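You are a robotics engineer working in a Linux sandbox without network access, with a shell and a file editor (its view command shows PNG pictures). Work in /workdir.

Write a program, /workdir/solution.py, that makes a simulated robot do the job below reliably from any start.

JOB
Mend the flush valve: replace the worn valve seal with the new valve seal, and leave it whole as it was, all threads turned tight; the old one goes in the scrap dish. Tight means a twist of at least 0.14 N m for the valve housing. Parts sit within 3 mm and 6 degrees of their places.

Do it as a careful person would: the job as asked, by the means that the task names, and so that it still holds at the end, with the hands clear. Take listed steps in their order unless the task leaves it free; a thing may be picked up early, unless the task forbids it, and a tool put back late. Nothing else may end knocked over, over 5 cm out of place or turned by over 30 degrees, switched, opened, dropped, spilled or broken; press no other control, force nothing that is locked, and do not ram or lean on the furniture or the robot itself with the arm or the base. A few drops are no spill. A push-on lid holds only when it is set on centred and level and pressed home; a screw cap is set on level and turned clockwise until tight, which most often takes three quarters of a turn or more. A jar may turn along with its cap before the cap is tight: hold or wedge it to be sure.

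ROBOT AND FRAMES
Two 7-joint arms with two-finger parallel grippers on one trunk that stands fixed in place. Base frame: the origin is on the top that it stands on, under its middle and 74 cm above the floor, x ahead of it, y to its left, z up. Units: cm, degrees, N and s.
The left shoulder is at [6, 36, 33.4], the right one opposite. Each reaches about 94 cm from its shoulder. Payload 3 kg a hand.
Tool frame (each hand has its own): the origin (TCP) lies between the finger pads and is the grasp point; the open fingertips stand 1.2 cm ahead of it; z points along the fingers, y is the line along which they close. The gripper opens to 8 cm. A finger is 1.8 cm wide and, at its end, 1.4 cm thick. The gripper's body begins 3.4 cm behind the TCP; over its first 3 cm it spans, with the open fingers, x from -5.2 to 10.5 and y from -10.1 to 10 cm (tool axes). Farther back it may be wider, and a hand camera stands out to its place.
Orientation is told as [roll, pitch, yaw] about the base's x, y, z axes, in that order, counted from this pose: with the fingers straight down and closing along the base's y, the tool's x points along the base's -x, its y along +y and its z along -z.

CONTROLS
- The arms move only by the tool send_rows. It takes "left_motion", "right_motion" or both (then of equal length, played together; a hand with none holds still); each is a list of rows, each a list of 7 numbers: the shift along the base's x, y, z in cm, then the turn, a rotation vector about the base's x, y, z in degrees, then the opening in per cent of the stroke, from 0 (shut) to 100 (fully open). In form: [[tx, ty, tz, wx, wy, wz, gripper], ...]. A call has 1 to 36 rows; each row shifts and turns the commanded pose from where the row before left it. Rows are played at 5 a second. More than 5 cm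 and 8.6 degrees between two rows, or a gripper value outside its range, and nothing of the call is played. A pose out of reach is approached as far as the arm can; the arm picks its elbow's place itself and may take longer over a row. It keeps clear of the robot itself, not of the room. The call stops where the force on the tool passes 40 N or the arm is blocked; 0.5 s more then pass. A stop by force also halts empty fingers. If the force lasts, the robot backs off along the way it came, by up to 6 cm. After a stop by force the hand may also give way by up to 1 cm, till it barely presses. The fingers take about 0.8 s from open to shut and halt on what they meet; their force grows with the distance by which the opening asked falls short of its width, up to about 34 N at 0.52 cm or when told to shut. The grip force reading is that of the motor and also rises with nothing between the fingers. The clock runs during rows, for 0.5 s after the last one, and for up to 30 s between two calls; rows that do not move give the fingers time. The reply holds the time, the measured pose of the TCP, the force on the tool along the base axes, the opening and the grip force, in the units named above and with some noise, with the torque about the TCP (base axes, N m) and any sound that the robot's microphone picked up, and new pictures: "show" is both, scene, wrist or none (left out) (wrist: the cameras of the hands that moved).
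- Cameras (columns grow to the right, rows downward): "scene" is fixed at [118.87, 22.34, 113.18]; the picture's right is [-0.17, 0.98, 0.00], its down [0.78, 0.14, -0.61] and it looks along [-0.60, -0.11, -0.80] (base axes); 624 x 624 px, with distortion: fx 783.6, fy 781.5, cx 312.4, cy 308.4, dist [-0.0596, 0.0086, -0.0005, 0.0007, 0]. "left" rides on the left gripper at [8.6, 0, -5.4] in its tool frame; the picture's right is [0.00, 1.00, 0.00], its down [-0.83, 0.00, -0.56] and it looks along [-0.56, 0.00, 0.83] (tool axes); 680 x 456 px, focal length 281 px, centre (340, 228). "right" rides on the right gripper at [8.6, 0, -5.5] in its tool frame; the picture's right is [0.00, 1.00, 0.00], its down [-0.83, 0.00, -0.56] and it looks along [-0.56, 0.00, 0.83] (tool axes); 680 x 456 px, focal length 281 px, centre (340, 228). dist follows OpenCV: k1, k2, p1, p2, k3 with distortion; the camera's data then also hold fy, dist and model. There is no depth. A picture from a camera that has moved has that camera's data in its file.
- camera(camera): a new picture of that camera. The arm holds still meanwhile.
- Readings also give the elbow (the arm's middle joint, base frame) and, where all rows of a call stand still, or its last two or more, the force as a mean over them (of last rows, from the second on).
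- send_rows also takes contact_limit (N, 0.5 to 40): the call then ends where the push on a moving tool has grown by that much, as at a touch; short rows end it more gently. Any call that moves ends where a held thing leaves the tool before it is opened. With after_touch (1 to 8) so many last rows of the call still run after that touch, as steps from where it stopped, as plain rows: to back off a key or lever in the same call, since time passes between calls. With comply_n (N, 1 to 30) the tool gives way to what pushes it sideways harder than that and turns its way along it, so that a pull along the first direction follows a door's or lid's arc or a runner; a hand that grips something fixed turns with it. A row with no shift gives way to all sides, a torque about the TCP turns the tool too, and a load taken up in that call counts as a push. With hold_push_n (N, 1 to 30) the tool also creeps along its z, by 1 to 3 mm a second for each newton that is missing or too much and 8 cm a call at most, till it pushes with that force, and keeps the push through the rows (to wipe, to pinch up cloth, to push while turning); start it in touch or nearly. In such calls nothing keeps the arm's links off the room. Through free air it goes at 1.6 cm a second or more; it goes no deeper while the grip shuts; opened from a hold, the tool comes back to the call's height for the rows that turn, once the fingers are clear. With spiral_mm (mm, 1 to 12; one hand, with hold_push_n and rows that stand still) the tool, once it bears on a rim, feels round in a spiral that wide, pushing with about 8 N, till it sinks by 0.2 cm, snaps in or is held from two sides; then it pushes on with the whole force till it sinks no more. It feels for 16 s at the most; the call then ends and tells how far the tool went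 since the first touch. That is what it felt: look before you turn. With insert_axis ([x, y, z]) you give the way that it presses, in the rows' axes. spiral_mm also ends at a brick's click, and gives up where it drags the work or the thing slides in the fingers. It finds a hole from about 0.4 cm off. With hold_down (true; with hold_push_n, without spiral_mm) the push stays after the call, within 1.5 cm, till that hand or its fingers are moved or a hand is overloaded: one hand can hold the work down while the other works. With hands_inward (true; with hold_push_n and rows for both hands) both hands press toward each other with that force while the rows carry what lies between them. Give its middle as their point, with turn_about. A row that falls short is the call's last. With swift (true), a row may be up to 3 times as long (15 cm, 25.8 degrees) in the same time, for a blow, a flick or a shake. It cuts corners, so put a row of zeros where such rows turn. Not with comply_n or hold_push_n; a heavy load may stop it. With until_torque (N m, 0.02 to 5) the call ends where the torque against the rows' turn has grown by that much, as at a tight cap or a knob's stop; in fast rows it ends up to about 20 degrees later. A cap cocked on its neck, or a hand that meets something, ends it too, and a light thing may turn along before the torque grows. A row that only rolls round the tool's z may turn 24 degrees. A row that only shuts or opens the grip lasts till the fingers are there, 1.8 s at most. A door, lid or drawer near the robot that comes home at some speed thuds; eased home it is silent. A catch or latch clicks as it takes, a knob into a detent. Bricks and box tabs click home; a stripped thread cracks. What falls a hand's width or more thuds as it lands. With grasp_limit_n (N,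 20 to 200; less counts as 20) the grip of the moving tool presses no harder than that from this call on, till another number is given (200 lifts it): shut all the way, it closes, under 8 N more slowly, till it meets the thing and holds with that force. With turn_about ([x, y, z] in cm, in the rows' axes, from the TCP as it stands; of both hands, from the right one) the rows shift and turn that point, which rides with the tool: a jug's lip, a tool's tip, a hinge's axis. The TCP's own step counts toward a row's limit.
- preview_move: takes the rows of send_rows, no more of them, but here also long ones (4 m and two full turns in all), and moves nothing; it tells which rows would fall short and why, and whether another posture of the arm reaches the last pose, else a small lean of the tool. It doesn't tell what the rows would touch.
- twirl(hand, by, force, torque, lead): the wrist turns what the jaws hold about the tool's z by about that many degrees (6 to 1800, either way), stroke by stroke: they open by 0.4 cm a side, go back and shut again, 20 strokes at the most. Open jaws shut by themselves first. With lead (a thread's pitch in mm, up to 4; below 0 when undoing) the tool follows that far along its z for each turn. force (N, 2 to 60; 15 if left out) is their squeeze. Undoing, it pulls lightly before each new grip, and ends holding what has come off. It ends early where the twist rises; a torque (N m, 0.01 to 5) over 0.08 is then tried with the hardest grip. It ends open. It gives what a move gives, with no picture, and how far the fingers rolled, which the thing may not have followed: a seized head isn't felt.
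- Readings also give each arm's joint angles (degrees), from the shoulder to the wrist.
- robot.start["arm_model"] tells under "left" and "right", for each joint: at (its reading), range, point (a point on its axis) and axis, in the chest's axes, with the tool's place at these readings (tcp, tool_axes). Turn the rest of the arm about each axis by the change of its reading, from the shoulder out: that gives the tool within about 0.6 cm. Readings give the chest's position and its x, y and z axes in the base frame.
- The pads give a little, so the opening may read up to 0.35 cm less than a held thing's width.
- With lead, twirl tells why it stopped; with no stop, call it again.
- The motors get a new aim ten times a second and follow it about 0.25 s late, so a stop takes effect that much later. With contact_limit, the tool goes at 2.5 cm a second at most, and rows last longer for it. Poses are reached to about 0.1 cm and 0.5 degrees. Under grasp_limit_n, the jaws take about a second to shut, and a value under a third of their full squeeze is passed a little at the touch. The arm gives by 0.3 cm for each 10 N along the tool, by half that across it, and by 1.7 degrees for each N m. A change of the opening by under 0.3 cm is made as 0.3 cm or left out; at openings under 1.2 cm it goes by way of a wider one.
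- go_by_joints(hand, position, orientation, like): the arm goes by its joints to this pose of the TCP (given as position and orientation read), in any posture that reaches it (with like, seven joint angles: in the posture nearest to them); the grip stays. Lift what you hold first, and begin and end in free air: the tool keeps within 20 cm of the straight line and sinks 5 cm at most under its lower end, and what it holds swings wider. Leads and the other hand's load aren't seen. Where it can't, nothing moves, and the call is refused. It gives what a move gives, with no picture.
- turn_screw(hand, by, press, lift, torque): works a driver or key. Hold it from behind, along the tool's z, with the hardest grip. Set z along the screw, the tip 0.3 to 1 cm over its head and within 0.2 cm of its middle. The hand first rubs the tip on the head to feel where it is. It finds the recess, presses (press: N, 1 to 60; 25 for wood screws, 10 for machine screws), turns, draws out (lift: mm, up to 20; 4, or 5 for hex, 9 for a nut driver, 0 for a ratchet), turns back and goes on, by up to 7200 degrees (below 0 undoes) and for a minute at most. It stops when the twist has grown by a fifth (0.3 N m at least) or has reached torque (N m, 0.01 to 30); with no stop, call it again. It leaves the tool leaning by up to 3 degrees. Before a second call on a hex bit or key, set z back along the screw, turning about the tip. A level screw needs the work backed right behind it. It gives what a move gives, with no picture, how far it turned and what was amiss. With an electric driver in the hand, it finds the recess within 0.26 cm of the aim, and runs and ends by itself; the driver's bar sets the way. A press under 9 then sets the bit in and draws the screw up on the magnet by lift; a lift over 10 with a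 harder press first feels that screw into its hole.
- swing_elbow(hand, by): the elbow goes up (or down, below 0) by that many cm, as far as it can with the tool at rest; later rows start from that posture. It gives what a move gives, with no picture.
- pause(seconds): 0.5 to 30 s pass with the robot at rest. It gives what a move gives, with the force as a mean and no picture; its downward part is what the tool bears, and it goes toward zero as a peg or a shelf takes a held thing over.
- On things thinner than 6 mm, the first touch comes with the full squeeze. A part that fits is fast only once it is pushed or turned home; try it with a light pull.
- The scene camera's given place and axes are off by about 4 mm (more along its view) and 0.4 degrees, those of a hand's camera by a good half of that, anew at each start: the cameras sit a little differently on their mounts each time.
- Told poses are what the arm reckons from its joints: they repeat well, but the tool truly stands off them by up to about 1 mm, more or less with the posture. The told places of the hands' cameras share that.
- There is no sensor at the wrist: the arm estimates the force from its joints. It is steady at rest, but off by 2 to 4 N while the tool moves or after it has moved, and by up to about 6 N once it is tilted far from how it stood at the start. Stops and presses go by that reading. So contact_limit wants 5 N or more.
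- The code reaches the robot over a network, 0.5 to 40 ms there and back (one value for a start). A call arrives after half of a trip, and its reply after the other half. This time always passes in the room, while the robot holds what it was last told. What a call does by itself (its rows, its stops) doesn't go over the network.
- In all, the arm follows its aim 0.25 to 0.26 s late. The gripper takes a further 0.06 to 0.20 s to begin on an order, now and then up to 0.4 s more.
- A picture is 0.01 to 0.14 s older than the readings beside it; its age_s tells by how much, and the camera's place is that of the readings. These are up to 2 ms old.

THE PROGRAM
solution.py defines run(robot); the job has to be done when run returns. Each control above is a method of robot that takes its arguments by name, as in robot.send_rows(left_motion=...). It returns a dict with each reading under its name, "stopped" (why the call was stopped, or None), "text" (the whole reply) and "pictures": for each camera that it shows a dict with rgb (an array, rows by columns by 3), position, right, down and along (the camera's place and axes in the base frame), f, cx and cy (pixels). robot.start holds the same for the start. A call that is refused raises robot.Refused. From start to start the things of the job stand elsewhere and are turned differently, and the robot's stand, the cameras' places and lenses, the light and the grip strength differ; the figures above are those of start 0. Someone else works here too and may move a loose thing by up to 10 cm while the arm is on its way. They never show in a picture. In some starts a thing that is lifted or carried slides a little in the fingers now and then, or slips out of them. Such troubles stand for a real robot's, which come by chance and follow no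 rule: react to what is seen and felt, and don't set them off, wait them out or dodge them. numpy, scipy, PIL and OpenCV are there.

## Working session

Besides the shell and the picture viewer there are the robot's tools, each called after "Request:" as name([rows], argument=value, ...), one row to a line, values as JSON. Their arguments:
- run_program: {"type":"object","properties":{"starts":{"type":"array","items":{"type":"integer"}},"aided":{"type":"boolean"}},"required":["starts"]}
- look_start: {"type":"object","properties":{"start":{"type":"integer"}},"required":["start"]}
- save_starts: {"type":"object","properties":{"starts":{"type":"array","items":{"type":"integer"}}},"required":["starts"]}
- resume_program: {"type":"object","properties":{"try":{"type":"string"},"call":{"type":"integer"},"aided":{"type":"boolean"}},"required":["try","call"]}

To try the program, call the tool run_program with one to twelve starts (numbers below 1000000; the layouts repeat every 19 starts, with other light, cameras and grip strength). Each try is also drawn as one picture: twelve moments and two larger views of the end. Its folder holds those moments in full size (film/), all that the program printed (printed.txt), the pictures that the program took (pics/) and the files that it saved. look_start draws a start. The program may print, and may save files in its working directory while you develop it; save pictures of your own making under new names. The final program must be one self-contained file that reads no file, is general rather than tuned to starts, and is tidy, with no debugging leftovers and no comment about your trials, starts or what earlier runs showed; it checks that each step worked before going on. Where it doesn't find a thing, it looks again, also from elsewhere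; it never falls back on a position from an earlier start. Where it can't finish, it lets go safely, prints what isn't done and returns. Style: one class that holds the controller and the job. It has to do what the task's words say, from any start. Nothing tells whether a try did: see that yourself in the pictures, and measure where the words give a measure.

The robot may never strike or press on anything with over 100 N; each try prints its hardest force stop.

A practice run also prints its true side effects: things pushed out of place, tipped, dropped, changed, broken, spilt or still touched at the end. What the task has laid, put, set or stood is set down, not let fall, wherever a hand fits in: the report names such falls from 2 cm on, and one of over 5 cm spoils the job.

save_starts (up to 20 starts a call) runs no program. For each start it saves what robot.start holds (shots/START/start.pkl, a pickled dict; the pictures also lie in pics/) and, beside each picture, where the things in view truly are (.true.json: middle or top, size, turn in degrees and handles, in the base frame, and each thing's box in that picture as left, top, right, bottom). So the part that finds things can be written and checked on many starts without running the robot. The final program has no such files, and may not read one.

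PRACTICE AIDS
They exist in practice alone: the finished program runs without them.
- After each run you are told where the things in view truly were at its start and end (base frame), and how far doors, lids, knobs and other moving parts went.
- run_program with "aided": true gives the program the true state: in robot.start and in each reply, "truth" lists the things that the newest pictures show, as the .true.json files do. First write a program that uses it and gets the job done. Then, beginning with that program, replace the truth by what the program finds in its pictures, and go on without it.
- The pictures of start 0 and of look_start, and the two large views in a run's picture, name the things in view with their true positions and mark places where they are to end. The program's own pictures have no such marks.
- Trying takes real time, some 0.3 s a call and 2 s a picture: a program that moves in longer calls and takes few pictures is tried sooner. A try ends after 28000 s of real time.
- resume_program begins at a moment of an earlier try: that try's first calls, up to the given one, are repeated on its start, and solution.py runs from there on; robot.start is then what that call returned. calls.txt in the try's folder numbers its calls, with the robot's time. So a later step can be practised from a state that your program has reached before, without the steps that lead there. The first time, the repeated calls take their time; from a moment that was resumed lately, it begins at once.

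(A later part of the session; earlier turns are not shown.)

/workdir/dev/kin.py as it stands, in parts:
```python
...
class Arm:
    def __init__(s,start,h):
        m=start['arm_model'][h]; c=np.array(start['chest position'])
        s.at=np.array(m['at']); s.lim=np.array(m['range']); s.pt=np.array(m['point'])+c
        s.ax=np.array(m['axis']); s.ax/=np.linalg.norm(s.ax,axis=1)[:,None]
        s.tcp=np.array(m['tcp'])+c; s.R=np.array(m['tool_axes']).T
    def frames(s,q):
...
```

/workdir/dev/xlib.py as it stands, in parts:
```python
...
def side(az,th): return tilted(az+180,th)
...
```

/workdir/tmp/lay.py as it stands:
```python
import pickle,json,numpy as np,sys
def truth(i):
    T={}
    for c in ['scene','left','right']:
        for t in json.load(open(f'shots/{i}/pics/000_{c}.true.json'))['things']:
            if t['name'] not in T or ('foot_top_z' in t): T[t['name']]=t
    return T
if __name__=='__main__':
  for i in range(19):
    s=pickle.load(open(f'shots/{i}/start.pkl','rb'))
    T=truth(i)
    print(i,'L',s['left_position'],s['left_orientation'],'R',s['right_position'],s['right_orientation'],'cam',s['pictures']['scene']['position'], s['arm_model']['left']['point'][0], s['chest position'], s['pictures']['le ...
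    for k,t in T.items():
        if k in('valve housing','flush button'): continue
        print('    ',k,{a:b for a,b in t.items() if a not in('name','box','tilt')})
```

View /workdir/tmp/m.png

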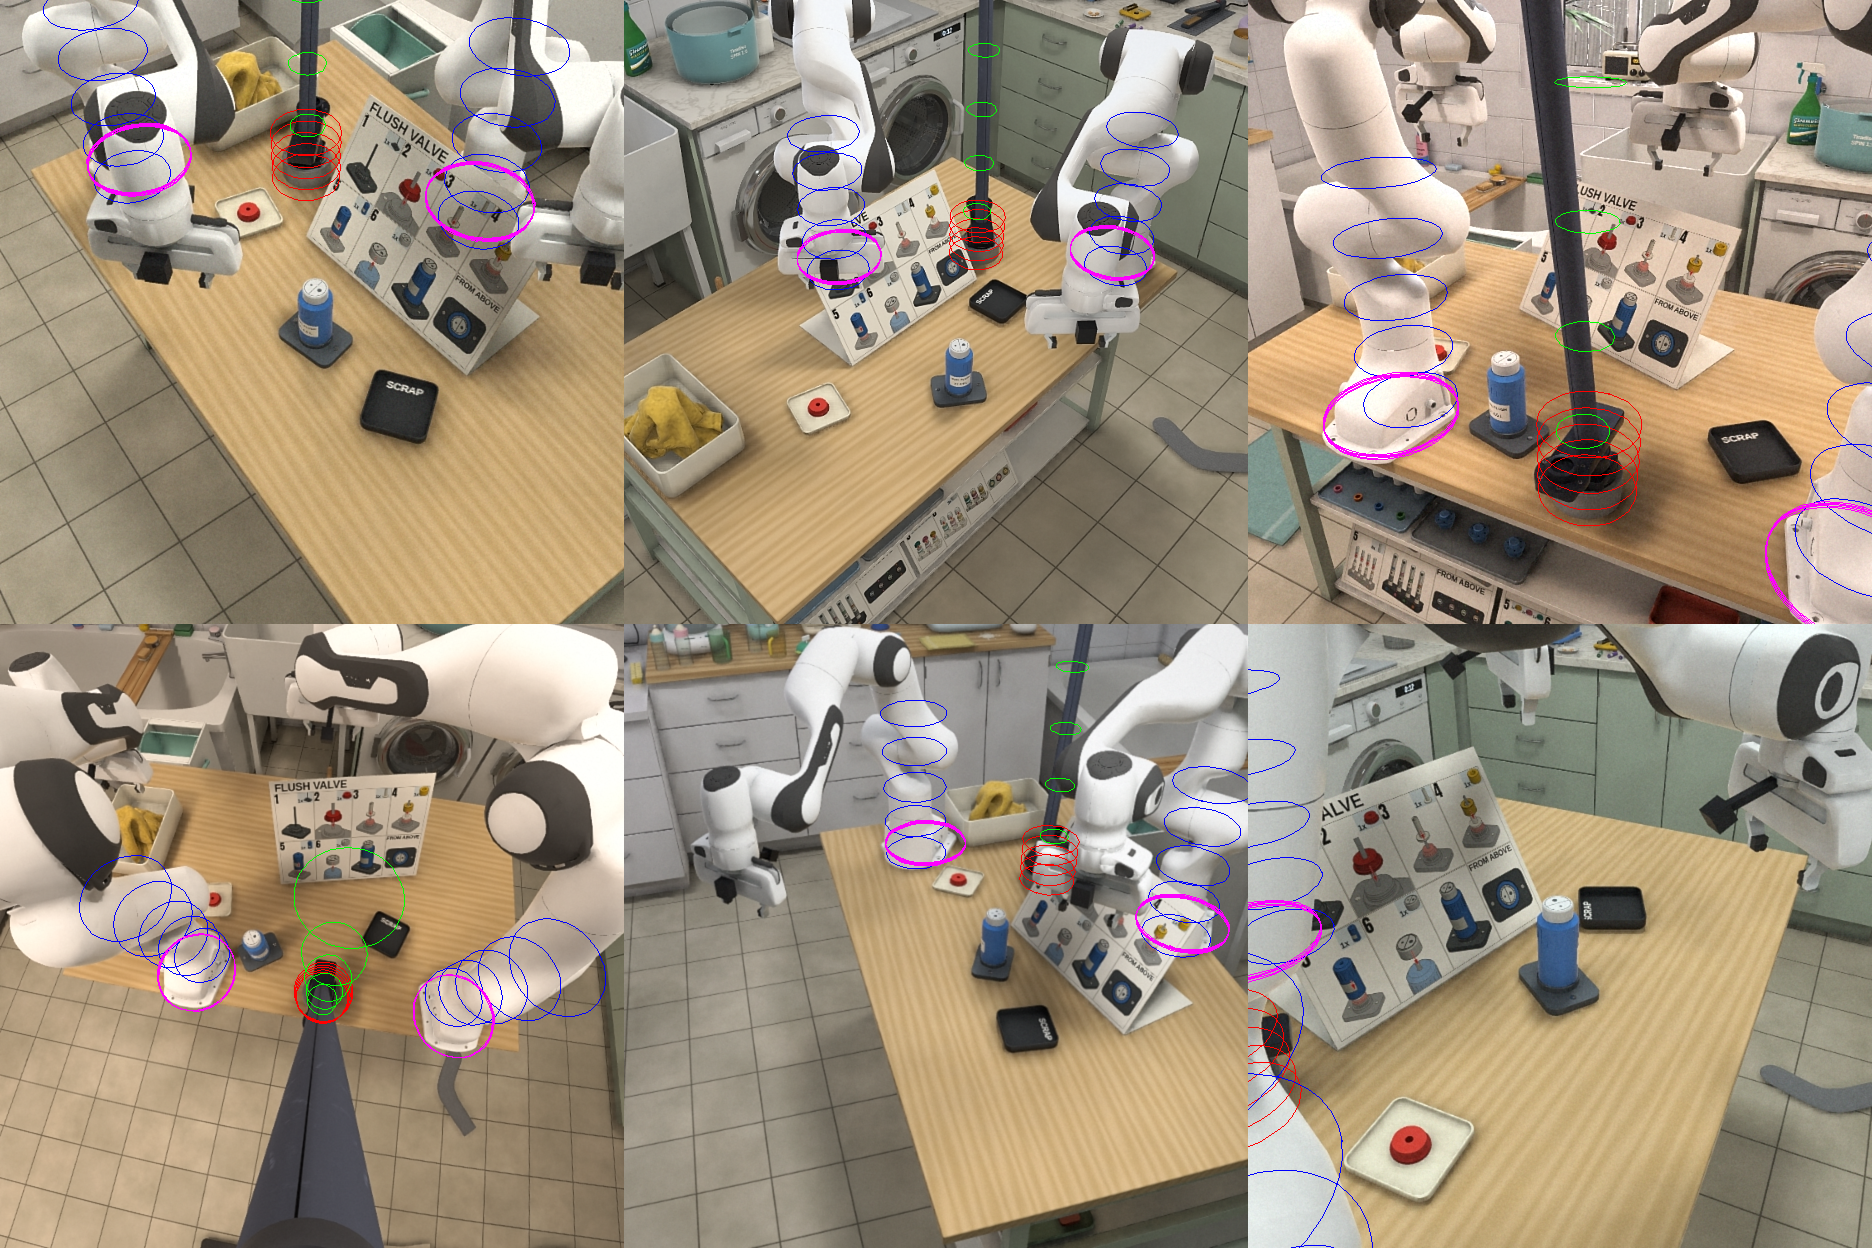

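```bash
mkdir -p /workdir/src; cd /workdir; cat > src/a_head.py <<'EOF'
"""Mend the flush valve: strip it, change its seal and build it up again.

Lengths are in cm, angles in degrees, forces in N; poses are 4 x 4 matrices in the base frame.
"""
import itertools

import cv2
import numpy as np
from scipy import ndimage
from scipy.spatial.transform import Rotation

HANDS = ("left", "right")
OTHER = {"left": "right", "right": "left"}
SIDEWAYS = np.array([0.0, 1.0, 0.0])
UP = np.array([0.0, 0.0, 1.0])
FINGERS_DOWN = np.diag([-1.0, 1.0, -1.0])

# Balls that cover the wrist and the hand: x, y, z in the tool frame, and radius.
HAND_BALLS = np.array(
    [(0, 0, -b, 4.9) for b in (13.5, 19, 25)]
    + [(0, y, -b, 2.4) for y in (-8, -4, 0, 4, 8) for b in (5.4, 8.5)]
    + [(0, y, -b, 1.4) for y in (-4.8, 4.8) for b in (0, 2.5)]
    + [(0, -7, -13, 2.8), (-4, 0, -6, 2.2), (9.3, 0, -6.3, 2.0), (5.5, 0, -8, 1.2)])
# Upright cylinders that cover the trunk and the arms' columns: x, y, radius, top.
TRUNK_POSTS = [(1, 0, 7.5, 16), (-3, 0, 3.5, 120),
               (6, 36, 8.5, 41), (1, 36, 11, 10), (6, -36, 8.5, 41), (1, -36, 11, 10)]
# The same for the things of the job: radius, top.
THING_POSTS = {"valve": [(7.0, 1.3), (2.9, 14.3)], "dish": [(7.2, 2.2)], "seal": [(7.2, 1.8)],
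               "button": [(2.1, 1.9)], "housing": [(2.9, 10.2)], "plunger": [(2.2, 6.4)]}

# The map of the table top: corner, cell size and number of cells along x, y and z.
MAP_CORNER = np.array([-30.0, -90.0, 0.0])
MAP_CELL = 1.5
MAP_SHAPE = (88, 121, 32)


def cross_matrix(axis):
    return np.cross(np.eye(3), axis)


def spin(axis, degrees):
    """Rotation matrices about one unit axis."""
    k = cross_matrix(axis)
    angle = np.radians(np.asarray(degrees, float))[..., None, None]
    return np.eye(3) + np.sin(angle) * k + (1 - np.cos(angle)) * (k @ k)


def apply(matrix, vector):
    return (matrix @ np.asarray(vector)[..., None])[..., 0]


def transposed(matrix):
    return np.swapaxes(matrix, -1, -2)


def wrapped(degrees, period=360):
    return (degrees + period / 2) % period - period / 2


def heading(azimuth):
    return apply(spin(UP, azimuth), np.array([1.0, 0.0, 0.0]))


def at_height(place, z):
    return np.array([place[0], place[1], z], float)


def make_pose(position, rotation):
    position, rotation = np.asarray(position, float), np.asarray(rotation, float)
    pose = np.zeros(np.broadcast_shapes(position.shape[:-1], rotation.shape[:-2]) + (4, 4))
    pose[..., :3, :3], pose[..., :3, 3], pose[..., 3, 3] = rotation, position, 1
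    return pose


def hand_pose(position, azimuth, lean=0.0):
    """The hand leans from upright till it points along the azimuth; its camera is on that side."""
    return make_pose(position, spin(UP, azimuth + 180) @ spin(SIDEWAYS, lean) @ FINGERS_DOWN)


def shifted(pose, shift):
    return make_pose(pose[..., :3, 3] + shift, pose[..., :3, :3])


def lifted_to(pose, z):
    return shifted(pose, UP * (z - pose[2, 3]))


def turn_between(first, second):
    return Rotation.from_matrix(second[:3, :3] @ first[:3, :3].T).as_rotvec(degrees=True)


def line(first, second, step=4.0, turn_step=8.0):
    """Evenly spaced poses from just after the first up to the second."""
    shift, turn = second[:3, 3] - first[:3, 3], turn_between(first, second)
    count = int(np.ceil(max(np.linalg.norm(shift) / step, np.linalg.norm(turn) / turn_step, 1)))
    part = np.arange(1, count + 1)[:, None] / count
    turns = Rotation.from_rotvec(part * turn, degrees=True).as_matrix()
    return make_pose(first[:3, 3] + part * shift, turns @ first[:3, :3])


def polyline(*poses):
    return np.concatenate([poses[0][None]] + [line(a, b) for a, b in zip(poses, poses[1:])])


def angle_about(axis, first, second):
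    """The turn about the axis that takes the first vector towards the second."""
    flat = (first * second).sum(-1) - (first @ axis) * (second @ axis)
    return np.degrees(np.arctan2(np.cross(first, second) @ axis, flat))


def two_turns(outer, inner, source, goal, branch):
    """Turns about two crossing axes that take source to goal, and whether there are any."""
    cosine, normal = outer @ inner, np.cross(outer, inner)
    a = (cosine * (source @ inner) - goal @ outer) / (cosine ** 2 - 1)
    b = (cosine * (goal @ outer) - source @ inner) / (cosine ** 2 - 1)
    rest = ((goal * goal).sum(-1) - a ** 2 - b ** 2 - 2 * a * b * cosine) / (normal @ normal)
    middle = a[:, None] * outer + b[:, None] * inner
    middle += branch * np.sqrt(np.maximum(rest, 0))[:, None] * normal
    return angle_about(outer, middle, goal), angle_about(inner, source, middle), rest >= 0


EOF
cat > src/c_kin.py <<'EOF'
    # ------------------------------------------------------------------ the arms' geometry

    def read_arm(self, hand):
        """The arm's joints and the balls that cover it, as they stand at the start."""
        model = self.robot.start["arm_model"][hand]
        chest = np.array(self.robot.start["chest position"])
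        points, axes = np.array(model["point"]) + chest, np.array(model["axis"])
        axes /= np.linalg.norm(axes, axis=1)[:, None]
        tool = make_pose(model["tcp"] + chest, np.transpose(model["tool_axes"]))
        twists = np.zeros((7, 4, 4))
        for twist, axis, point in zip(twists, axes, points):
            twist[:3, :3], twist[:3, 3] = cross_matrix(axis), -np.cross(axis, point)
        shoulder, elbow, wrist = points[0], points[3], points[4]
        balls = [(2, shoulder + 22 * axes[2], 6.5), (2, shoulder + 29 * axes[2], 6.5),
                 (3, elbow + 4 * axes[3], 6.3), (3, elbow - 4 * axes[3], 6.3),
                 (3, wrist - 32 * axes[4], 6.3), (3, wrist - 24 * axes[4], 6.0),
                 (4, wrist - 16 * axes[4] + 4 * axes[5], 5.5),
                 (4, wrist - 8 * axes[4] + 8 * axes[5], 4.5),
                 (4, wrist + 7 * axes[5], 5.8), (5, wrist, 5.5)]
        arm_count = len(balls)
        balls += [(6, tool[:3, :3] @ ball[:3] + tool[:3, 3], ball[3]) for ball in HAND_BALLS]
        limits = np.array(model["range"])
        limits[3, 0] = max(limits[3, 0], 30)  # a stretched arm neither steers nor feels well
        return dict(at=np.array(model["at"]), limits=limits, points=points, axes=axes, tool=tool,
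                    twists=twists, squares=twists @ twists, arm_count=arm_count,
                    links=np.array([ball[0] for ball in balls]),
                    centres=np.array([[*ball[1], 1] for ball in balls]),
                    radii=np.array([ball[2] for ball in balls]))

    def link_motions(self, hand, joints):
        """How each link has moved from where it stood at the start."""
        arm = self.arms[hand]
        angle = np.radians(joints - arm["at"])[..., None, None]
        links = np.eye(4) + np.sin(angle) * arm["twists"] + (1 - np.cos(angle)) * arm["squares"]
        for j in range(1, 7):
            links[..., j, :, :] = links[..., j - 1, :, :] @ links[..., j, :, :]
        return links

    def balls(self, hand, joints):
        """Centre and radius of the balls that cover the arm at these joint angles."""
        arm = self.arms[hand]
        balls = apply(self.link_motions(hand, joints)[..., arm["links"], :, :], arm["centres"])
        balls[..., 3] = arm["radii"]
        return balls

    def postures(self, hand, poses):
        """The postures that reach each pose, sampled over the last joint: pose numbers, angles."""
        arm = self.arms[hand]
        axes, limits, at = arm["axes"], arm["limits"], arm["at"]
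        shoulder, elbow, wrist, flange = arm["points"][[0, 3, 4, 6]]
        samples = np.arange(limits[6, 0] + 8, limits[6, 1] - 7, 8.0) - at[6]
        number, q7 = np.repeat(np.arange(len(poses)), len(samples)), np.tile(samples, len(poses))
        back = spin(axes[6], -q7)
        motion = poses[number] @ np.linalg.inv(arm["tool"])
        motion = motion @ make_pose(flange - back @ flange, back)
        goal = apply(transposed(motion[:, :3, :3]), shoulder - motion[:, :3, 3]) - wrist
        fore, upper = wrist - elbow, shoulder - elbow
        cosine = (fore @ fore + upper @ upper - (goal ** 2).sum(1))
        cosine /= 2 * np.linalg.norm(fore) * np.linalg.norm(upper)
        q4 = angle_about(axes[3], fore, upper) - np.degrees(np.arccos(np.clip(cosine, -1, 1)))
        bend = spin(axes[3], q4)
        bent = transposed(bend) @ upper - fore
        numbers, solutions, middle = [], [], limits.mean(1)
        for wrist_branch in (1, -1):
            q5, q6, wrist_ok = two_turns(axes[4], axes[5], goal, bent, wrist_branch)
            rest = motion[:, :3, :3] @ transposed(bend @ spin(axes[4], q5) @ spin(axes[5], q6))
            for branch in (1, -1):
                q1, q2, shoulder_ok = two_turns(axes[0], axes[1], axes[2], rest @ axes[2], branch)
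                roll = transposed(spin(axes[0], q1) @ spin(axes[1], q2)) @ rest
                q3 = angle_about(axes[2], axes[3], roll @ axes[3])
                joints = wrapped(np.stack([q1, q2, q3, q4, q5, q6, q7], 1) + at - middle) + middle
                ok = wrist_ok & shoulder_ok & (abs(cosine) < 1)
                ok &= ((joints > limits[:, 0]) & (joints < limits[:, 1])).all(1)
                numbers.append(number[ok])
                solutions.append(joints[ok])
        return np.concatenate(numbers), np.concatenate(solutions)

    def follow(self, hand, joints, paths):
        """The joint angles along paths, moving the joints as little as may be, and the miss."""
        arm = self.arms[hand]
        trace, misses = [], []
        for k in range(paths.shape[1]):
            for _ in range(3):
                links = self.link_motions(hand, joints)
                tool = links[:, 6] @ arm["tool"]
                axes = apply(links[..., :3, :3], arm["axes"])
                points = apply(links[..., :3, :3], arm["points"]) + links[..., :3, 3]
                rates = np.concatenate([np.cross(axes, tool[:, None, :3, 3] - points), 30 * axes], 2)
                turn = np.cross(tool[:, :3, :3], paths[:, k, :3, :3], axis=1).sum(2) / 2
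                error = np.concatenate([paths[:, k, :3, 3] - tool[:, :3, 3], 30 * turn], 1)
                damped = transposed(rates) @ rates + np.eye(6)
                change = np.degrees(rates @ np.linalg.solve(damped, error[..., None]))[..., 0]
                joints = joints + np.clip(change, -12, 12)
            trace.append(joints)
            misses.append(np.linalg.norm(error, axis=1))
        return np.stack(trace, 1), np.stack(misses, 1)

    # ------------------------------------------------------------------ planning

    def room(self, points, skip=()):
        """How far points are from all that stands on the table, bar the things named."""
        cells = np.moveaxis((points - MAP_CORNER) / MAP_CELL, -1, 0)
        room = ndimage.map_coordinates(self.free_space, cells, order=1, mode="nearest")
        posts = TRUNK_POSTS + [(*place[:2], *post) for name, place in self.places.items()
                               if name not in skip for post in THING_POSTS[name]]
        for x, y, radius, top in posts:
            aside = np.hypot(points[..., 0] - x, points[..., 1] - y) - radius
            room = np.minimum(room, np.hypot(np.maximum(aside, 0), np.maximum(points[..., 2] - top, 0)))
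        return room

    def margin(self, hand, joints, other, skip=(), close_work=False, hang=0.0):
        """What a posture has to spare, in cm, to the room, the other arm's balls and its limits.

        In close work the two hands are placed to fit each other, so only their arms are kept apart.
        A held thing hangs that far below the fingers.
        """
        arm = self.arms[hand]
        count = arm["arm_count"]
        balls = self.balls(hand, joints)
        centres, radii = balls[..., :3], arm["radii"]
        gaps = self.room(centres, skip) - radii - 1.0
        gaps[..., :count] = np.minimum(gaps[..., :count] - 1.5, centres[..., :count, 2] - radii[:count] - 1)
        if other is not None:
            squares = (centres ** 2).sum(-1)[..., None] + (other[..., :3] ** 2).sum(-1).ravel()
            squares -= 2 * centres @ other[..., :3].reshape(-1, 3).T
            apart = np.sqrt(np.maximum(squares, 0)) - other[..., 3].ravel() - radii[:, None] - 2.0
            if close_work:
                apart[..., count:, np.arange(apart.shape[-1]) % len(radii) >= count] = np.inf
            gaps = np.minimum(gaps, apart.min(-1))
        spare = gaps.min(-1)
        if hang:
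            tool = (self.link_motions(hand, joints)[..., 6, :, :] @ arm["tool"])[..., :3, 3]
            size = 7.0 if hang > 10 else 3.0
            spare = np.minimum(spare, self.room(tool - UP * (hang - 1), skip) - size)
        slack = np.minimum(joints - arm["limits"][:, 0], arm["limits"][:, 1] - joints).min(-1)
        return np.minimum(spare, (slack - 4) / 4)

    def rate(self, hand, joints, paths, other, **conditions):
        """Follow paths from postures: the joint angles, and the margin at each pose."""
        trace, misses = self.follow(hand, joints, paths)
        margins = self.margin(hand, trace, other, **conditions)
        return trace, np.where(misses > 0.3, -9.0, margins)

    def options(self, hand, paths, other=None, **conditions):
        """The best way to follow each of these equally long paths, best first, if it has any."""
        paths = np.asarray(paths)
        numbers, joints = self.postures(hand, paths[:, 0])
        if len(numbers) == 0:
            return []
        unease = np.linalg.norm((joints - self.easy_posture(hand, joints)) * UNEASE, axis=1)
        margins = self.margin(hand, joints, other, **conditions)
        order = np.argsort(unease - np.minimum(margins, 3))
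        order = order[margins[order] >= 0]
        order = np.concatenate([order[numbers[order] == n][:8] for n in range(len(paths))])
        if len(order) == 0:
            return []
        numbers, joints, unease = numbers[order], joints[order], unease[order]
        trace, margins = self.rate(hand, joints, paths[numbers], other, **conditions)
        margins = margins.min(1)
        merits = np.minimum(margins, 3) - unease
        best = {}
        for i in np.argsort(-merits):
            if margins[i] >= 0:
                best.setdefault(numbers[i], dict(hand=hand, number=numbers[i], path=paths[numbers[i]],
                                                 trace=trace[i], margin=margins[i], merit=merits[i],
                                                 conditions=conditions))
        return list(best.values())

    @staticmethod
    def easy_posture(hand, joints):
        """Elbow up, wrist unturned and every joint well inside its range."""
        return np.array([0, 20, 0, 110, 0, 60, -45.0])

EOF
cat > tmp/plan1.py <<'EOF'
import sys,pickle,time,types
sys.path[:0]=['tmp']
from lay import truth
src=open('src/a_head.py').read()+"UNEASE=np.array([.003,.008,.006,.004,.005,.003,.004])\nclass J:\n"+open('src/c_kin.py').read()
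exec(src)
def make(i):
    s=pickle.load(open(f'shots/{i}/start.pkl','rb')); T=truth(i)
    j=J(); j.robot=types.SimpleNamespace(start=s); j.arms={h:j.read_arm(h) for h in HANDS}
    g=lambda n:np.array((T[n].get('centre') or T[n].get('top'))[:2]+[0])
    j.places={'valve':g('valve base'),'seal':g('new valve seal'),'dish':g('scrap dish')}
    L=T.get('valve leaflet') or dict(centre=[22.7,5.3],yaw=100)
    P=np.stack(np.meshgrid(*[np.arange(n) for n in MAP_SHAPE],indexing='ij'),-1)*MAP_CELL+MAP_CORNER
    c=np.array(L['centre'][:2]+[0]); u=heading(L['yaw']); v=heading(L['yaw']+90)
    if v@(c-j.places['valve'])<0: v=-v
    a=(P-c)@u; b=(P-c)@v
    occ=(abs(a)<22)&(abs(b)<10.5)&(P[...,2]<np.minimum(27.5,(b+11.5)*26.5/12))
    if 'small washing basket' in T: occ|=(abs(P[...,0]-41)<15)&(abs(P[...,1]-65)<10.5)&(P[...,2]<14)
    j.free_space=ndimage.distance_transform_edt(~occ)*MAP_CELL
    return j
AZ=np.arange(0,360,15.)
def upright(j,h,place,z0,z1,skip,lean=0):
    return j.options(h,[polyline(hand_pose(at_height(place,z0),a,lean),hand_pose(at_height(place,z1),a,lean)) for a in AZ],skip=skip)
def pair(j,V):
    out={}
    for h in HANDS:
        w=OTHER[h]
        paths=[polyline(hand_pose(at_height(V,20)-12*heading(a),a,90),hand_pose(at_height(V,7)-12*heading(a),a,90),hand_pose(at_height(V,7),a,90),hand_pose(at_height(V,12.6),a,90)) for a in AZ]
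        A=[];D=[]
        for o in j.options(h,paths,skip=('valve',)):
            a=AZ[o['number']]; B=j.balls(h,o['trace'][::2])
            r=j.options(w,[polyline(hand_pose(at_height(V,22),a+d),hand_pose(at_height(V,13.8),a+d)) for d in(-40,-20,0,20,40)],B,skip=('valve',),close_work=True)
            if r: A.append((a,round(min(o['margin'],r[0]['margin']),1),round(o['merit']+r[0]['merit'],1)))
            r=j.options(w,[polyline(hand_pose(at_height(V,20),a+180+d,45),hand_pose(at_height(V,4.9),a+180+d,45)) for d in(-20,0,20)],B,skip=('valve',),close_work=True)
            if r: D.append((a,round(min(o['margin'],r[0]['margin']),1),round(o['merit']+r[0]['merit'],1)))
        out[h]=(A,D)
    return out
if __name__=='__main__':
  for i in range(19):
    j=make(i); t=time.time()
    print('==',i,{k:v[:2].tolist() for k,v in j.places.items()})
    for n,z0,z1,lean in [('valve',24,11,0),('seal',18,1.7,0),('seal',18,1.7,30),('dish',18,2,45)]:
        print('   ',n,lean,[(h,len(o),round(max([x['margin'] for x in o],default=-1),1)) for h in HANDS for o in [upright(j,h,j.places[n],z0,z1,(n,),lean)]],end='')
    print()
    for h,(A,D) in pair(j,j.places['valve']).items():
        f=lambda L:' '.join(f'{a:.0f}:{m}/{r}' for a,m,r in sorted(L,key=lambda x:-x[2])[:5])
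        print('    H',h,'A',len(A),f(A),'| D',len(D),f(D))
    print('    t',round(time.time()-t,1))
EOF
python tmp/plan1.py 2>&1 | sed 's/np.float64//g'
```

```text
== 0 {'valve': [41.4, 8.8], 'seal': [14.2, -9.2], 'dish': [53.3, 24.7]}
    valve 0 [('left', 17, (1.5)), ('right', 24, (3.6))]    seal 0 [('left', 0, -1), ('right', 0, -1)]    seal 30 [('left', 0, -1), ('right', 7, (1.6))]    dish 45 [('left', 7, (2.6)), ('right', 2, (2.6))]
Traceback (most recent call last):
  File "/workdir/tmp/plan1.py", line 44, in <module>
    for h,(A,D) in pair(j,j.places['valve']).items():
                   ~~~~^^^^^^^^^^^^^^^^^^^^^
  File "/workdir/tmp/plan1.py", line 29, in pair
    for o in j.options(h,paths,skip=('valve',)):
             ~~~~~~~~~^^^^^^^^^^^^^^^^^^^^^^^^^
  File "<string>", line 269, in options
ValueError: setting an array element with a sequence. The requested array has an inhomogeneous shape after 1 dimensions. The detected shape was (24,) + inhomogeneous part.
```

```bash
cd /workdir; python - <<'EOF'
s=open('src/a_head.py').read()
s=s.replace('''def angle_about(axis''','''def padded(paths):
    """Paths in one array, the shorter ones resting at their ends."""
    longest = max(len(path) for path in paths)
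    return np.array([path[np.minimum(np.arange(longest), len(path) - 1)] for path in paths])


def angle_about(axis''')
open('src/a_head.py','w').write(s)
s=open('src/c_kin.py').read()
s=s.replace("paths = np.asarray(paths)","paths = padded(paths)").replace("each of these equally long paths","each of these paths")
open('src/c_kin.py','w').write(s)
EOF
python tmp/plan1.py 2>&1 | sed 's/np.float64//g'
```

```text
== 0 {'valve': [41.4, 8.8], 'seal': [14.2, -9.2], 'dish': [53.3, 24.7]}
    valve 0 [('left', 17, (1.5)), ('right', 24, (3.6))]    seal 0 [('left', 0, -1), ('right', 0, -1)]    seal 30 [('left', 0, -1), ('right', 7, (1.6))]    dish 45 [('left', 7, (2.6)), ('right', 2, (2.6))]
    H left A 0  | D 0 
    H right A 0  | D 1 60:0.3/0.0
    t 0.4
== 1 {'valve': [34.0, -1.1], 'seal': [20.2, -15.6], 'dish': [59.7, 22.8]}
    valve 0 [('left', 21, (3.0)), ('right', 24, (5.1))]    seal 0 [('left', 9, (1.0)), ('right', 0, -1)]    seal 30 [('left', 0, -1), ('right', 11, (3.4))]    dish 45 [('left', 9, (2.8)), ('right', 7, (2.7))]
    H left A 0  | D 0 
    H right A 5 150:1.6/3.0 120:0.9/2.1 135:1.0/1.9 105:1.0/1.2 90:1.1/0.6 | D 0 
    t 0.4
== 2 {'valve': [9.1, 18.9], 'seal': [22.7, 36.3], 'dish': [19.9, -15.8]}
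    valve 0 [('left', 0, -1), ('right', 9, (2.0))]    seal 0 [('left', 0, -1), ('right', 0, -1)]    seal 30 [('left', 0, -1), ('right', 4, (1.3))]    dish 45 [('left', 2, (0.7)), ('right', 11, (3.6))]
    H left A 0  | D 0 
    H right A 0  | D 0 
    t 0.2
== 3 {'valve': [43.0, 8.7], 'seal': [17.7, -12.9], 'dish': [58.3, 24.4]}
    valve 0 [('left', 9, (1.1)), ('right', 24, (3.4))]    seal 0 [('left', 0, -1), ('right', 0, -1)]    seal 30 [('left', 2, (0.2)), ('right', 10, (3.1))]    dish 45 [('left', 10, (3.0)), ('right', 2, (2.6))]
    H left A 0  | D 0 
    H right A 0  | D 1 60:0.6/0.6
    t 0.5
== 4 {'valve': [40.2, -4.9], 'seal': [16.6, -14.4], 'dish': [65.1, 27.0]}
    valve 0 [('left', 15, (2.5)), ('right', 24, (5.1))]    seal 0 [('left', 0, -1), ('right', 0, -1)]    seal 30 [('left', 1, (0.2)), ('right', 9, (2.7))]    dish 45 [('left', 9, (1.9)), ('right', 7, (2.2))]
    H left A 0  | D 0 
    H right A 0  | D 0 
    t 0.6
== 5 {'valve': [6.8, 16.5], 'seal': [19.9, 40.4], 'dish': [17.9, -19.9]}
    valve 0 [('left', 0, -1), ('right', 3, (0.5))]    seal 0 [('left', 0, -1), ('right', 0, -1)]    seal 30 [('left', 0, -1), ('right', 0, -1)]    dish 45 [('left', 1, (0.6)), ('right', 7, (3.0))]
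    H left A 0  | D 0 
    H right A 0  | D 0 
    t 0.2
== 6 {'valve': [42.7, -4.4], 'seal': [16.9, -14.5], 'dish': [65.3, 27.8]}
    valve 0 [('left', 15, (2.3)), ('right', 24, (4.8))]    seal 0 [('left', 0, -1), ('right', 0, -1)]    seal 30 [('left', 0, -1), ('right', 9, (2.8))]    dish 45 [('left', 5, (1.3)), ('right', 5, (2.0))]
    H left A 0  | D 0 
    H right A 0  | D 0 
    t 0.4
== 7 {'valve': [49.1, -17.4], 'seal': [44.1, -32.6], 'dish': [39.8, 26.0]}
    valve 0 [('left', 22, (3.4)), ('right', 24, (5.0))]    seal 0 [('left', 6, (0.0)), ('right', 24, (2.9))]    seal 30 [('left', 0, -1), ('right', 20, (3.5))]    dish 45 [('left', 2, (1.8)), ('right', 5, (2.6))]
    H left A 0  | D 0 
    H right A 0  | D 0 
    t 0.4
== 8 {'valve': [53.0, 8.9], 'seal': [23.6, -14.9], 'dish': [62.5, 26.8]}
    valve 0 [('left', 21, (2.4)), ('right', 24, (3.4))]    seal 0 [('left', 9, (2.0)), ('right', 0, -1)]    seal 30 [('left', 3, (0.9)), ('right', 15, (3.8))]    dish 45 [('left', 4, (1.0)), ('right', 0, -1)]
    H left A 0  | D 0 
    H right A 1 60:2.0/2.5 | D 2 60:0.6/0.9 75:0.5/0.4
    t 0.4
== 9 {'valve': [35.6, 3.6], 'seal': [11.2, -18.6], 'dish': [51.7, 19.3]}
    valve 0 [('left', 21, (3.3)), ('right', 24, (4.7))]    seal 0 [('left', 0, -1), ('right', 0, -1)]    seal 30 [('left', 0, -1), ('right', 3, (0.5))]    dish 45 [('left', 5, (2.4)), ('right', 7, (2.9))]
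    H left A 0  | D 0 
    H right A 1 150:1.9/3.2 | D 0 
    t 0.4
== 10 {'valve': [40.9, 5.9], 'seal': [13.7, -9.4], 'dish': [56.1, 25.9]}
    valve 0 [('left', 21, (3.0)), ('right', 24, (4.0))]    seal 0 [('left', 0, -1), ('right', 0, -1)]    seal 30 [('left', 0, -1), ('right', 7, (2.2))]    dish 45 [('left', 8, (2.8)), ('right', 4, (2.9))]
    H left A 0  | D 0 
    H right A 0  | D 0 
    t 0.4
== 11 {'valve': [52.6, -14.5], 'seal': [45.1, -35.7], 'dish': [43.6, 16.0]}
    valve 0 [('left', 23, (3.3)), ('right', 24, (4.5))]    seal 0 [('left', 0, -1), ('right', 24, (3.2))]    seal 30 [('left', 0, -1), ('right', 23, (3.7))]    dish 45 [('left', 4, (2.5)), ('right', 10, (3.0))]
    H left A 0  | D 0 
    H right A 0  | D 0 
    t 0.4
== 12 {'valve': [38.9, 10.3], 'seal': [18.7, -14.6], 'dish': [60.2, 26.5]}
    valve 0 [('left', 2, (1.0)), ('right', 24, (3.6))]    seal 0 [('left', 0, -1), ('right', 0, -1)]    seal 30 [('left', 0, -1), ('right', 12, (3.3))]    dish 45 [('left', 8, (3.0)), ('right', 2, (2.2))]
    H left A 0  | D 0 
    H right A 0  | D 0 
    t 0.4
== 13 {'valve': [44.1, 1.4], 'seal': [11.4, -17.5], 'dish': [54.5, 16.8]}
    valve 0 [('left', 21, (3.7)), ('right', 24, (4.2))]    seal 0 [('left', 0, -1), ('right', 0, -1)]    seal 30 [('left', 0, -1), ('right', 3, (0.4))]    dish 45 [('left', 6, (2.2)), ('right', 5, (2.6))]
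    H left A 0  | D 0 
    H right A 0  | D 1 150:2.1/2.8
    t 0.4
== 14 {'valve': [48.3, -7.7], 'seal': [53.0, -37.9], 'dish': [20.4, 3.2]}
    valve 0 [('left', 22, (3.6)), ('right', 24, (4.3))]    seal 0 [('left', 0, -1), ('right', 22, (2.6))]    seal 30 [('left', 0, -1), ('right', 20, (3.3))]    dish 45 [('left', 2, (0.8)), ('right', 10, (2.6))]
    H left A 0  | D 0 
    H right A 2 315:0.9/2.0 285:1.6/1.9 | D 1 315:0.9/2.3
    t 0.4
== 15 {'valve': [21.4, 17.5], 'seal': [20.4, 42.4], 'dish': [18.2, -19.7]}
    valve 0 [('left', 0, -1), ('right', 24, (3.6))]    seal 0 [('left', 0, -1), ('right', 0, -1)]    seal 30 [('left', 0, -1), ('right', 0, -1)]    dish 45 [('left', 2, (0.7)), ('right', 9, (3.3))]
    H left A 0  | D 0 
    H right A 0  | D 0 
    t 0.2
== 16 {'valve': [49.8, -15.3], 'seal': [39.6, -35.1], 'dish': [46.8, 24.8]}
    valve 0 [('left', 22, (3.4)), ('right', 24, (4.8))]    seal 0 [('left', 0, -1), ('right', 23, (2.5))]    seal 30 [('left', 0, -1), ('right', 23, (3.9))]    dish 45 [('left', 6, (3.0)), ('right', 9, (2.6))]
    H left A 0  | D 0 
    H right A 0  | D 0 
    t 0.4
== 17 {'valve': [53.2, 8.0], 'seal': [25.0, -13.0], 'dish': [62.8, 29.4]}
    valve 0 [('left', 21, (2.1)), ('right', 24, (3.5))]    seal 0 [('left', 7, (1.7)), ('right', 3, (0.1))]    seal 30 [('left', 2, (1.7)), ('right', 17, (4.0))]    dish 45 [('left', 9, (1.5)), ('right', 0, -1)]
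    H left A 0  | D 0 
    H right A 1 60:1.2/1.6 | D 1 60:0.7/0.9
    t 0.4
== 18 {'valve': [27.8, 3.9], 'seal': [14.5, -10.7], 'dish': [54.7, 27.0]}
    valve 0 [('left', 18, (2.5)), ('right', 24, (5.1))]    seal 0 [('left', 0, -1), ('right', 0, -1)]    seal 30 [('left', 0, -1), ('right', 6, (2.0))]    dish 45 [('left', 9, (3.1)), ('right', 9, (2.5))]
    H left A 0  | D 0 
    H right A 4 165:2.4/3.6 150:1.0/2.2 180:1.1/2.0 120:0.5/1.2 | D 0 
    t 0.4
```

```bash
cd /workdir; cat > tmp/plan2.py <<'EOF'
exec(open('tmp/plan1.py').read().split("if __name__")[0])
np.set_printoptions(precision=1,suppress=True,linewidth=200)
j=make(16)
for f in ['runs/011_start16/k0.pkl','runs/011_start16/k1.pkl','runs/004_start16/c3.pkl']:
    st=pickle.load(open(f,'rb'))['state']
    for h in HANDS:
        q=np.array(st[h+'_joint angles']); b=j.balls(h,q); arm=j.arms[h]
        print(f,h,q,st[h+'_position'],'m',j.margin(h,q[None],None,skip=('valve',)), j.margin(h,q[None],j.balls(OTHER[h],np.array(st[OTHER[h]+'_joint angles'])),skip=('valve',),close_work=True))
        print('  room',j.room(b[:,:3],('valve',))-b[:,3]); print('  z',b[:,2]-b[:,3])
V=j.places['valve']
for h in HANDS:
  for a in AZ:
    n,q=j.postures(h,hand_pose(at_height(V,7),a,90)[None]); m=j.margin(h,q,None,skip=('valve',)) if len(q) else [-99]
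    n,q2=j.postures(h,hand_pose(at_height(V,20)-12*heading(a),a,90)[None]); m2=j.margin(h,q2,None,skip=('valve',)) if len(q2) else [-99]
    print(h,a,len(q),np.max(m).round(1),len(q2),np.max(m2).round(1), q[np.argmax(m)] if len(q) else '')
EOF
python tmp/plan2.py
```

```text
runs/011_start16/k0.pkl left [ 11.6  51.6  17.8 107.9  97.   72.9  19.2] [50.82, -9.1, 7.01] m [-20.9] [-20.9]
  room [ 2.2  2.2 16.2 15.8 14.  10.8  5.9  3.4  5.9  9.1 10.2  5.9  2.3 23.4 21.  19.7 18.8 16.  17.  12.4 13.4  8.8  9.6 20.1 20.6 11.  11.8 16.6 15.6 20.  19.7]
  z [ 13.2   8.9  39.6  41.5 -19.9 -12.4  -6.    0.9   7.1   9.7   2.1   2.    2.    4.6   4.6   4.6   4.6   4.6   4.6   4.6   4.6   4.6   4.6   5.6   5.6   5.6   5.6   4.2   0.8  14.3  11.3]
runs/011_start16/k0.pkl right [ -8.7  16.1  26.8 141.8  88.1  32.2  34.8] [49.67, -15.7, 10.38] m [4.5] [4.5]
  room [ 7.  13.7 16.2 15.8 19.1 17.5 22.1 23.5 20.2 14.6 14.2 17.3 21.4  8.3  9.7 11.9 13.2 14.2 14.8 15.5 15.9 17.2 17.5 10.6 11.2 17.2 16.8 12.5 10.7 19.5 19.1]
  z [48.  54.7 55.9 54.9 52.9 45.9 40.8 36.1 27.1 24.6 15.  18.9 23.2 11.8 14.  11.8 14.  11.8 14.  11.8 14.  11.8 14.   9.  10.7  9.  10.7 16.8  9.6 19.4 18.7]
runs/011_start16/k1.pkl left [ 15.4  54.4  20.4 103.2 100.1  68.5  19.7] [49.99, -14.47, 6.98] m [-20.2] [-20.2]
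  room [ 2.9  3.7 16.5 16.  17.8 16.3 12.   8.1  8.8 11.8 14.4 10.2  5.5 22.2 22.9 18.4 19.1 14.6 15.3 10.8 11.7  7.2  8.3 17.1 19.2  9.7 10.4 20.8 14.4 18.7 18.3]
  z [ 14.1  10.   38.1  40.3 -19.2 -11.9  -5.7   0.9   7.    9.6   2.    2.    1.9   4.5   4.5   4.5   4.5   4.5   4.5   4.5   4.5   4.5   4.5   5.5   5.5   5.5   5.5   4.1   0.7  14.2  11.2]
runs/011_start16/k1.pkl right [ -9.1   5.   26.8 144.9  81.5  37.   46. ] [49.66, -15.75, 16.43] m [5.3] [5.3]
  room [ 7.8 14.8 17.2 17.  18.  16.4 19.9 24.1 20.8 15.7 18.5 20.9 23.8 10.8 11.7 14.6 15.4 18.2 19.3 20.1 21.  21.5 22.3 13.3 14.  20.7 20.8 14.3 15.8 21.6 21.3]
  z [48.8 55.8 58.1 57.8 56.6 50.  45.7 41.9 33.2 29.9 21.1 25.  29.3 17.8 20.  17.9 20.1 17.9 20.1 17.9 20.1 17.9 20.1 15.  16.8 15.1 16.8 22.8 15.7 25.5 24.8]
runs/004_start16/c3.pkl left [ 15.6  54.5  21.  103.  100.5  67.6  19.2] [49.88, -14.94, 7.01] m [-19.9] [-19.9]
  room [ 2.9  3.7 16.5 16.  17.4 15.8 11.6  7.8  8.8 12.3 14.1 10.7  5.9 21.6 22.7 18.2 18.8 14.3 15.1 10.6 11.4  7.   8.  16.6 18.7  9.5 10.1 21.2 14.2 18.4 18.1]
  z [ 14.1  10.   38.   40.3 -18.9 -11.6  -5.5   1.1   7.1   9.8   2.1   2.1   2.1   4.6   4.6   4.6   4.6   4.6   4.6   4.5   4.5   4.5   4.5   5.6   5.6   5.5   5.5   4.2   0.8  14.3  11.3]
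runs/004_start16/c3.pkl right [ 17.5   8.9   7.5 140.6  -1.6  30.5 -53.4] [49.8, -15.3, 13.78] m [5.1] [5.1]
  room [ 7.6 14.5 16.1 16.6 16.  16.4 16.1 13.5 10.9 14.2 18.4 20.8 23.5 23.  25.2 21.5 22.8 17.9 19.3 14.4 15.5 10.9 11.8 19.3 20.9 12.2 13.4 26.8 19.  17.3 20.1]
  z [48.6 55.5 57.1 57.  55.7 49.1 42.8 36.9 28.7 29.  22.4 27.9 33.9 16.8 19.9 16.8 19.9 16.8 19.9 16.8 19.9 16.8 19.9 12.4 14.9 12.4 14.9 24.  17.6 18.  20.6]
left 0.0 10 -7.7 18 -7.6 [-62.3 -85.1 116.2 104.9 -59.8  29.6 -25. ]
left 15.0 14 -8.0 20 -6.7 [-59.2 -97.4 111.4  98.8 -15.7  38.4 -57. ]
left 30.0 14 -8.1 16 -5.1 [-156.6  -95.2 -112.9   83.6 -158.8  133.6  -57. ]
left 45.0 8 -10.0 6 -2.3 [-78.8 -96.9 114.5  62.   -8.   84.5 -65. ]
left 60.0 0 -99 0 -99 
left 75.0 0 -99 0 -99 
left 90.0 0 -99 0 -99 
left 105.0 0 -99 0 -99 
left 120.0 0 -99 0 -99 
left 135.0 0 -99 0 -99 
left 150.0 0 -99 0 -99 
left 165.0 0 -99 0 -99 
left 180.0 0 -99 0 -99 
left 195.0 0 -99 0 -99 
left 210.0 5 -8.4 0 -99 [-126.1  -96.8  117.5   45.5  138.9  134.3   55. ]
left 225.0 7 -8.8 10 2.7 [-109.4  -94.8  113.4   75.6  152.6  135.1   55. ]
left 240.0 10 -9.0 15 3.9 [ 163.1  -91.6 -115.5   93.1   21.7   48.4   55. ]
left 255.0 11 -4.2 20 4.0 [ 156.4  -97.  -110.8  104.8   27.1   27.    47. ]
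left 270.0 9 -5.3 29 3.9 [ 160.9  -85.1 -115.2  106.3   79.9   25.7    7. ]
left 285.0 13 -5.9 28 3.7 [ 160.2  -86.4 -115.3  107.4  113.6   28.   -25. ]
left 300.0 16 -5.0 24 1.0 [ 155.   -98.9 -112.   109.4  135.1   33.1  -57. ]
left 315.0 18 -7.7 22 -8.3 [ 157.8  -96.3 -115.8  115.   147.6   55.1  -65. ]
left 330.0 15 -8.3 27 -8.0 [ -58.8  -91.7  113.3  107.8 -123.4   28.2   39. ]
left 345.0 10 -16.3 23 -6.3 [ -80.2  -60.7  138.5  108.5 -112.4   50.8   -1. ]
right 0.0 18 -5.9 26 -5.9 [ 121.2  -93.9 -132.2  148.7  142.8   97.1  -73. ]
right 15.0 25 -1.1 12 -6.1 [-37.8  58.3  43.9 152.1 159.2  95.1 -41. ]
right 30.0 25 -1.6 9 -2.4 [ 153.   -44.5 -146.1  151.2  151.3   87.3  -25. ]
right 45.0 22 -0.7 20 1.7 [ 34.6  36.5 -18.  151.  155.  100.    7. ]
right 60.0 17 -0.7 50 1.4 [ 68.6  57.9 -46.7 148.7 161.5 118.1  31. ]
right 75.0 21 -0.7 28 3.5 [ 66.4  66.2 -52.4 141.9 148.1 129.4  31. ]
right 90.0 22 0.1 25 4.0 [ 58.   66.8 -53.6 131.4 126.7 133.3  23. ]
right 105.0 23 1.6 26 3.6 [ 44.   60.1 -45.1 118.7 101.  126.6  15. ]
right 120.0 19 3.1 23 3.4 [-57.   82.5  58.2 113.6   8.6  68.   55. ]
right 135.0 15 3.5 20 3.6 [ 140.5  -72.4 -131.9  100.7   16.8   87.2   47. ]
right 150.0 14 3.7 18 3.9 [-29.5  74.7  45.4  87.6  11.5 102.7  47. ]
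right 165.0 14 3.8 0 -99 [-21.3  80.   46.3  73.9   3.2 117.6  47. ]
right 180.0 13 3.9 0 -99 [ -0.3  76.7  26.5  59.2   7.6 132.6  31. ]
right 195.0 11 3.0 0 -99 [ 14.9  80.   12.4  46.1   3.4 143.7  15. ]
right 210.0 12 1.9 0 -99 [ 17.1  83.4  22.5  41.4 -18.2 148.3   7. ]
right 225.0 14 3.5 0 -99 [ 18.1  80.3  28.5  50.1 -35.7 146.1  -1. ]
right 240.0 14 3.6 0 -99 [ 21.8  73.3  25.5  63.7 -44.6 139.   -9. ]
right 255.0 14 3.4 13 -0.3 [ 16.2  71.6  36.7  76.  -61.3 137.9  -9. ]
right 270.0 15 3.6 18 2.7 [  6.9  74.9  50.9  88.5 -81.1 142.4  -9. ]
right 285.0 15 -1.6 18 0.9 [-146.6  -53.2 -163.4  103.1  -67.8  112.6  -17. ]
right 300.0 18 -5.6 21 -5.7 [  -1.8   71.7   55.3  114.9 -107.8  139.4  -17. ]
right 315.0 17 -8.2 20 -8.3 [-95.5 -49.4 147.  126.1 -68.3  69.9 -17. ]
right 330.0 19 -8.3 22 -8.3 [ 158.1  -78.5 -123.5  140.  -158.6  138.5  -41. ]
right 345.0 17 -5.9 32 -7.7 [ 132.5  -97.1 -129.9  146.   150.6  120.1  -73. ]
```

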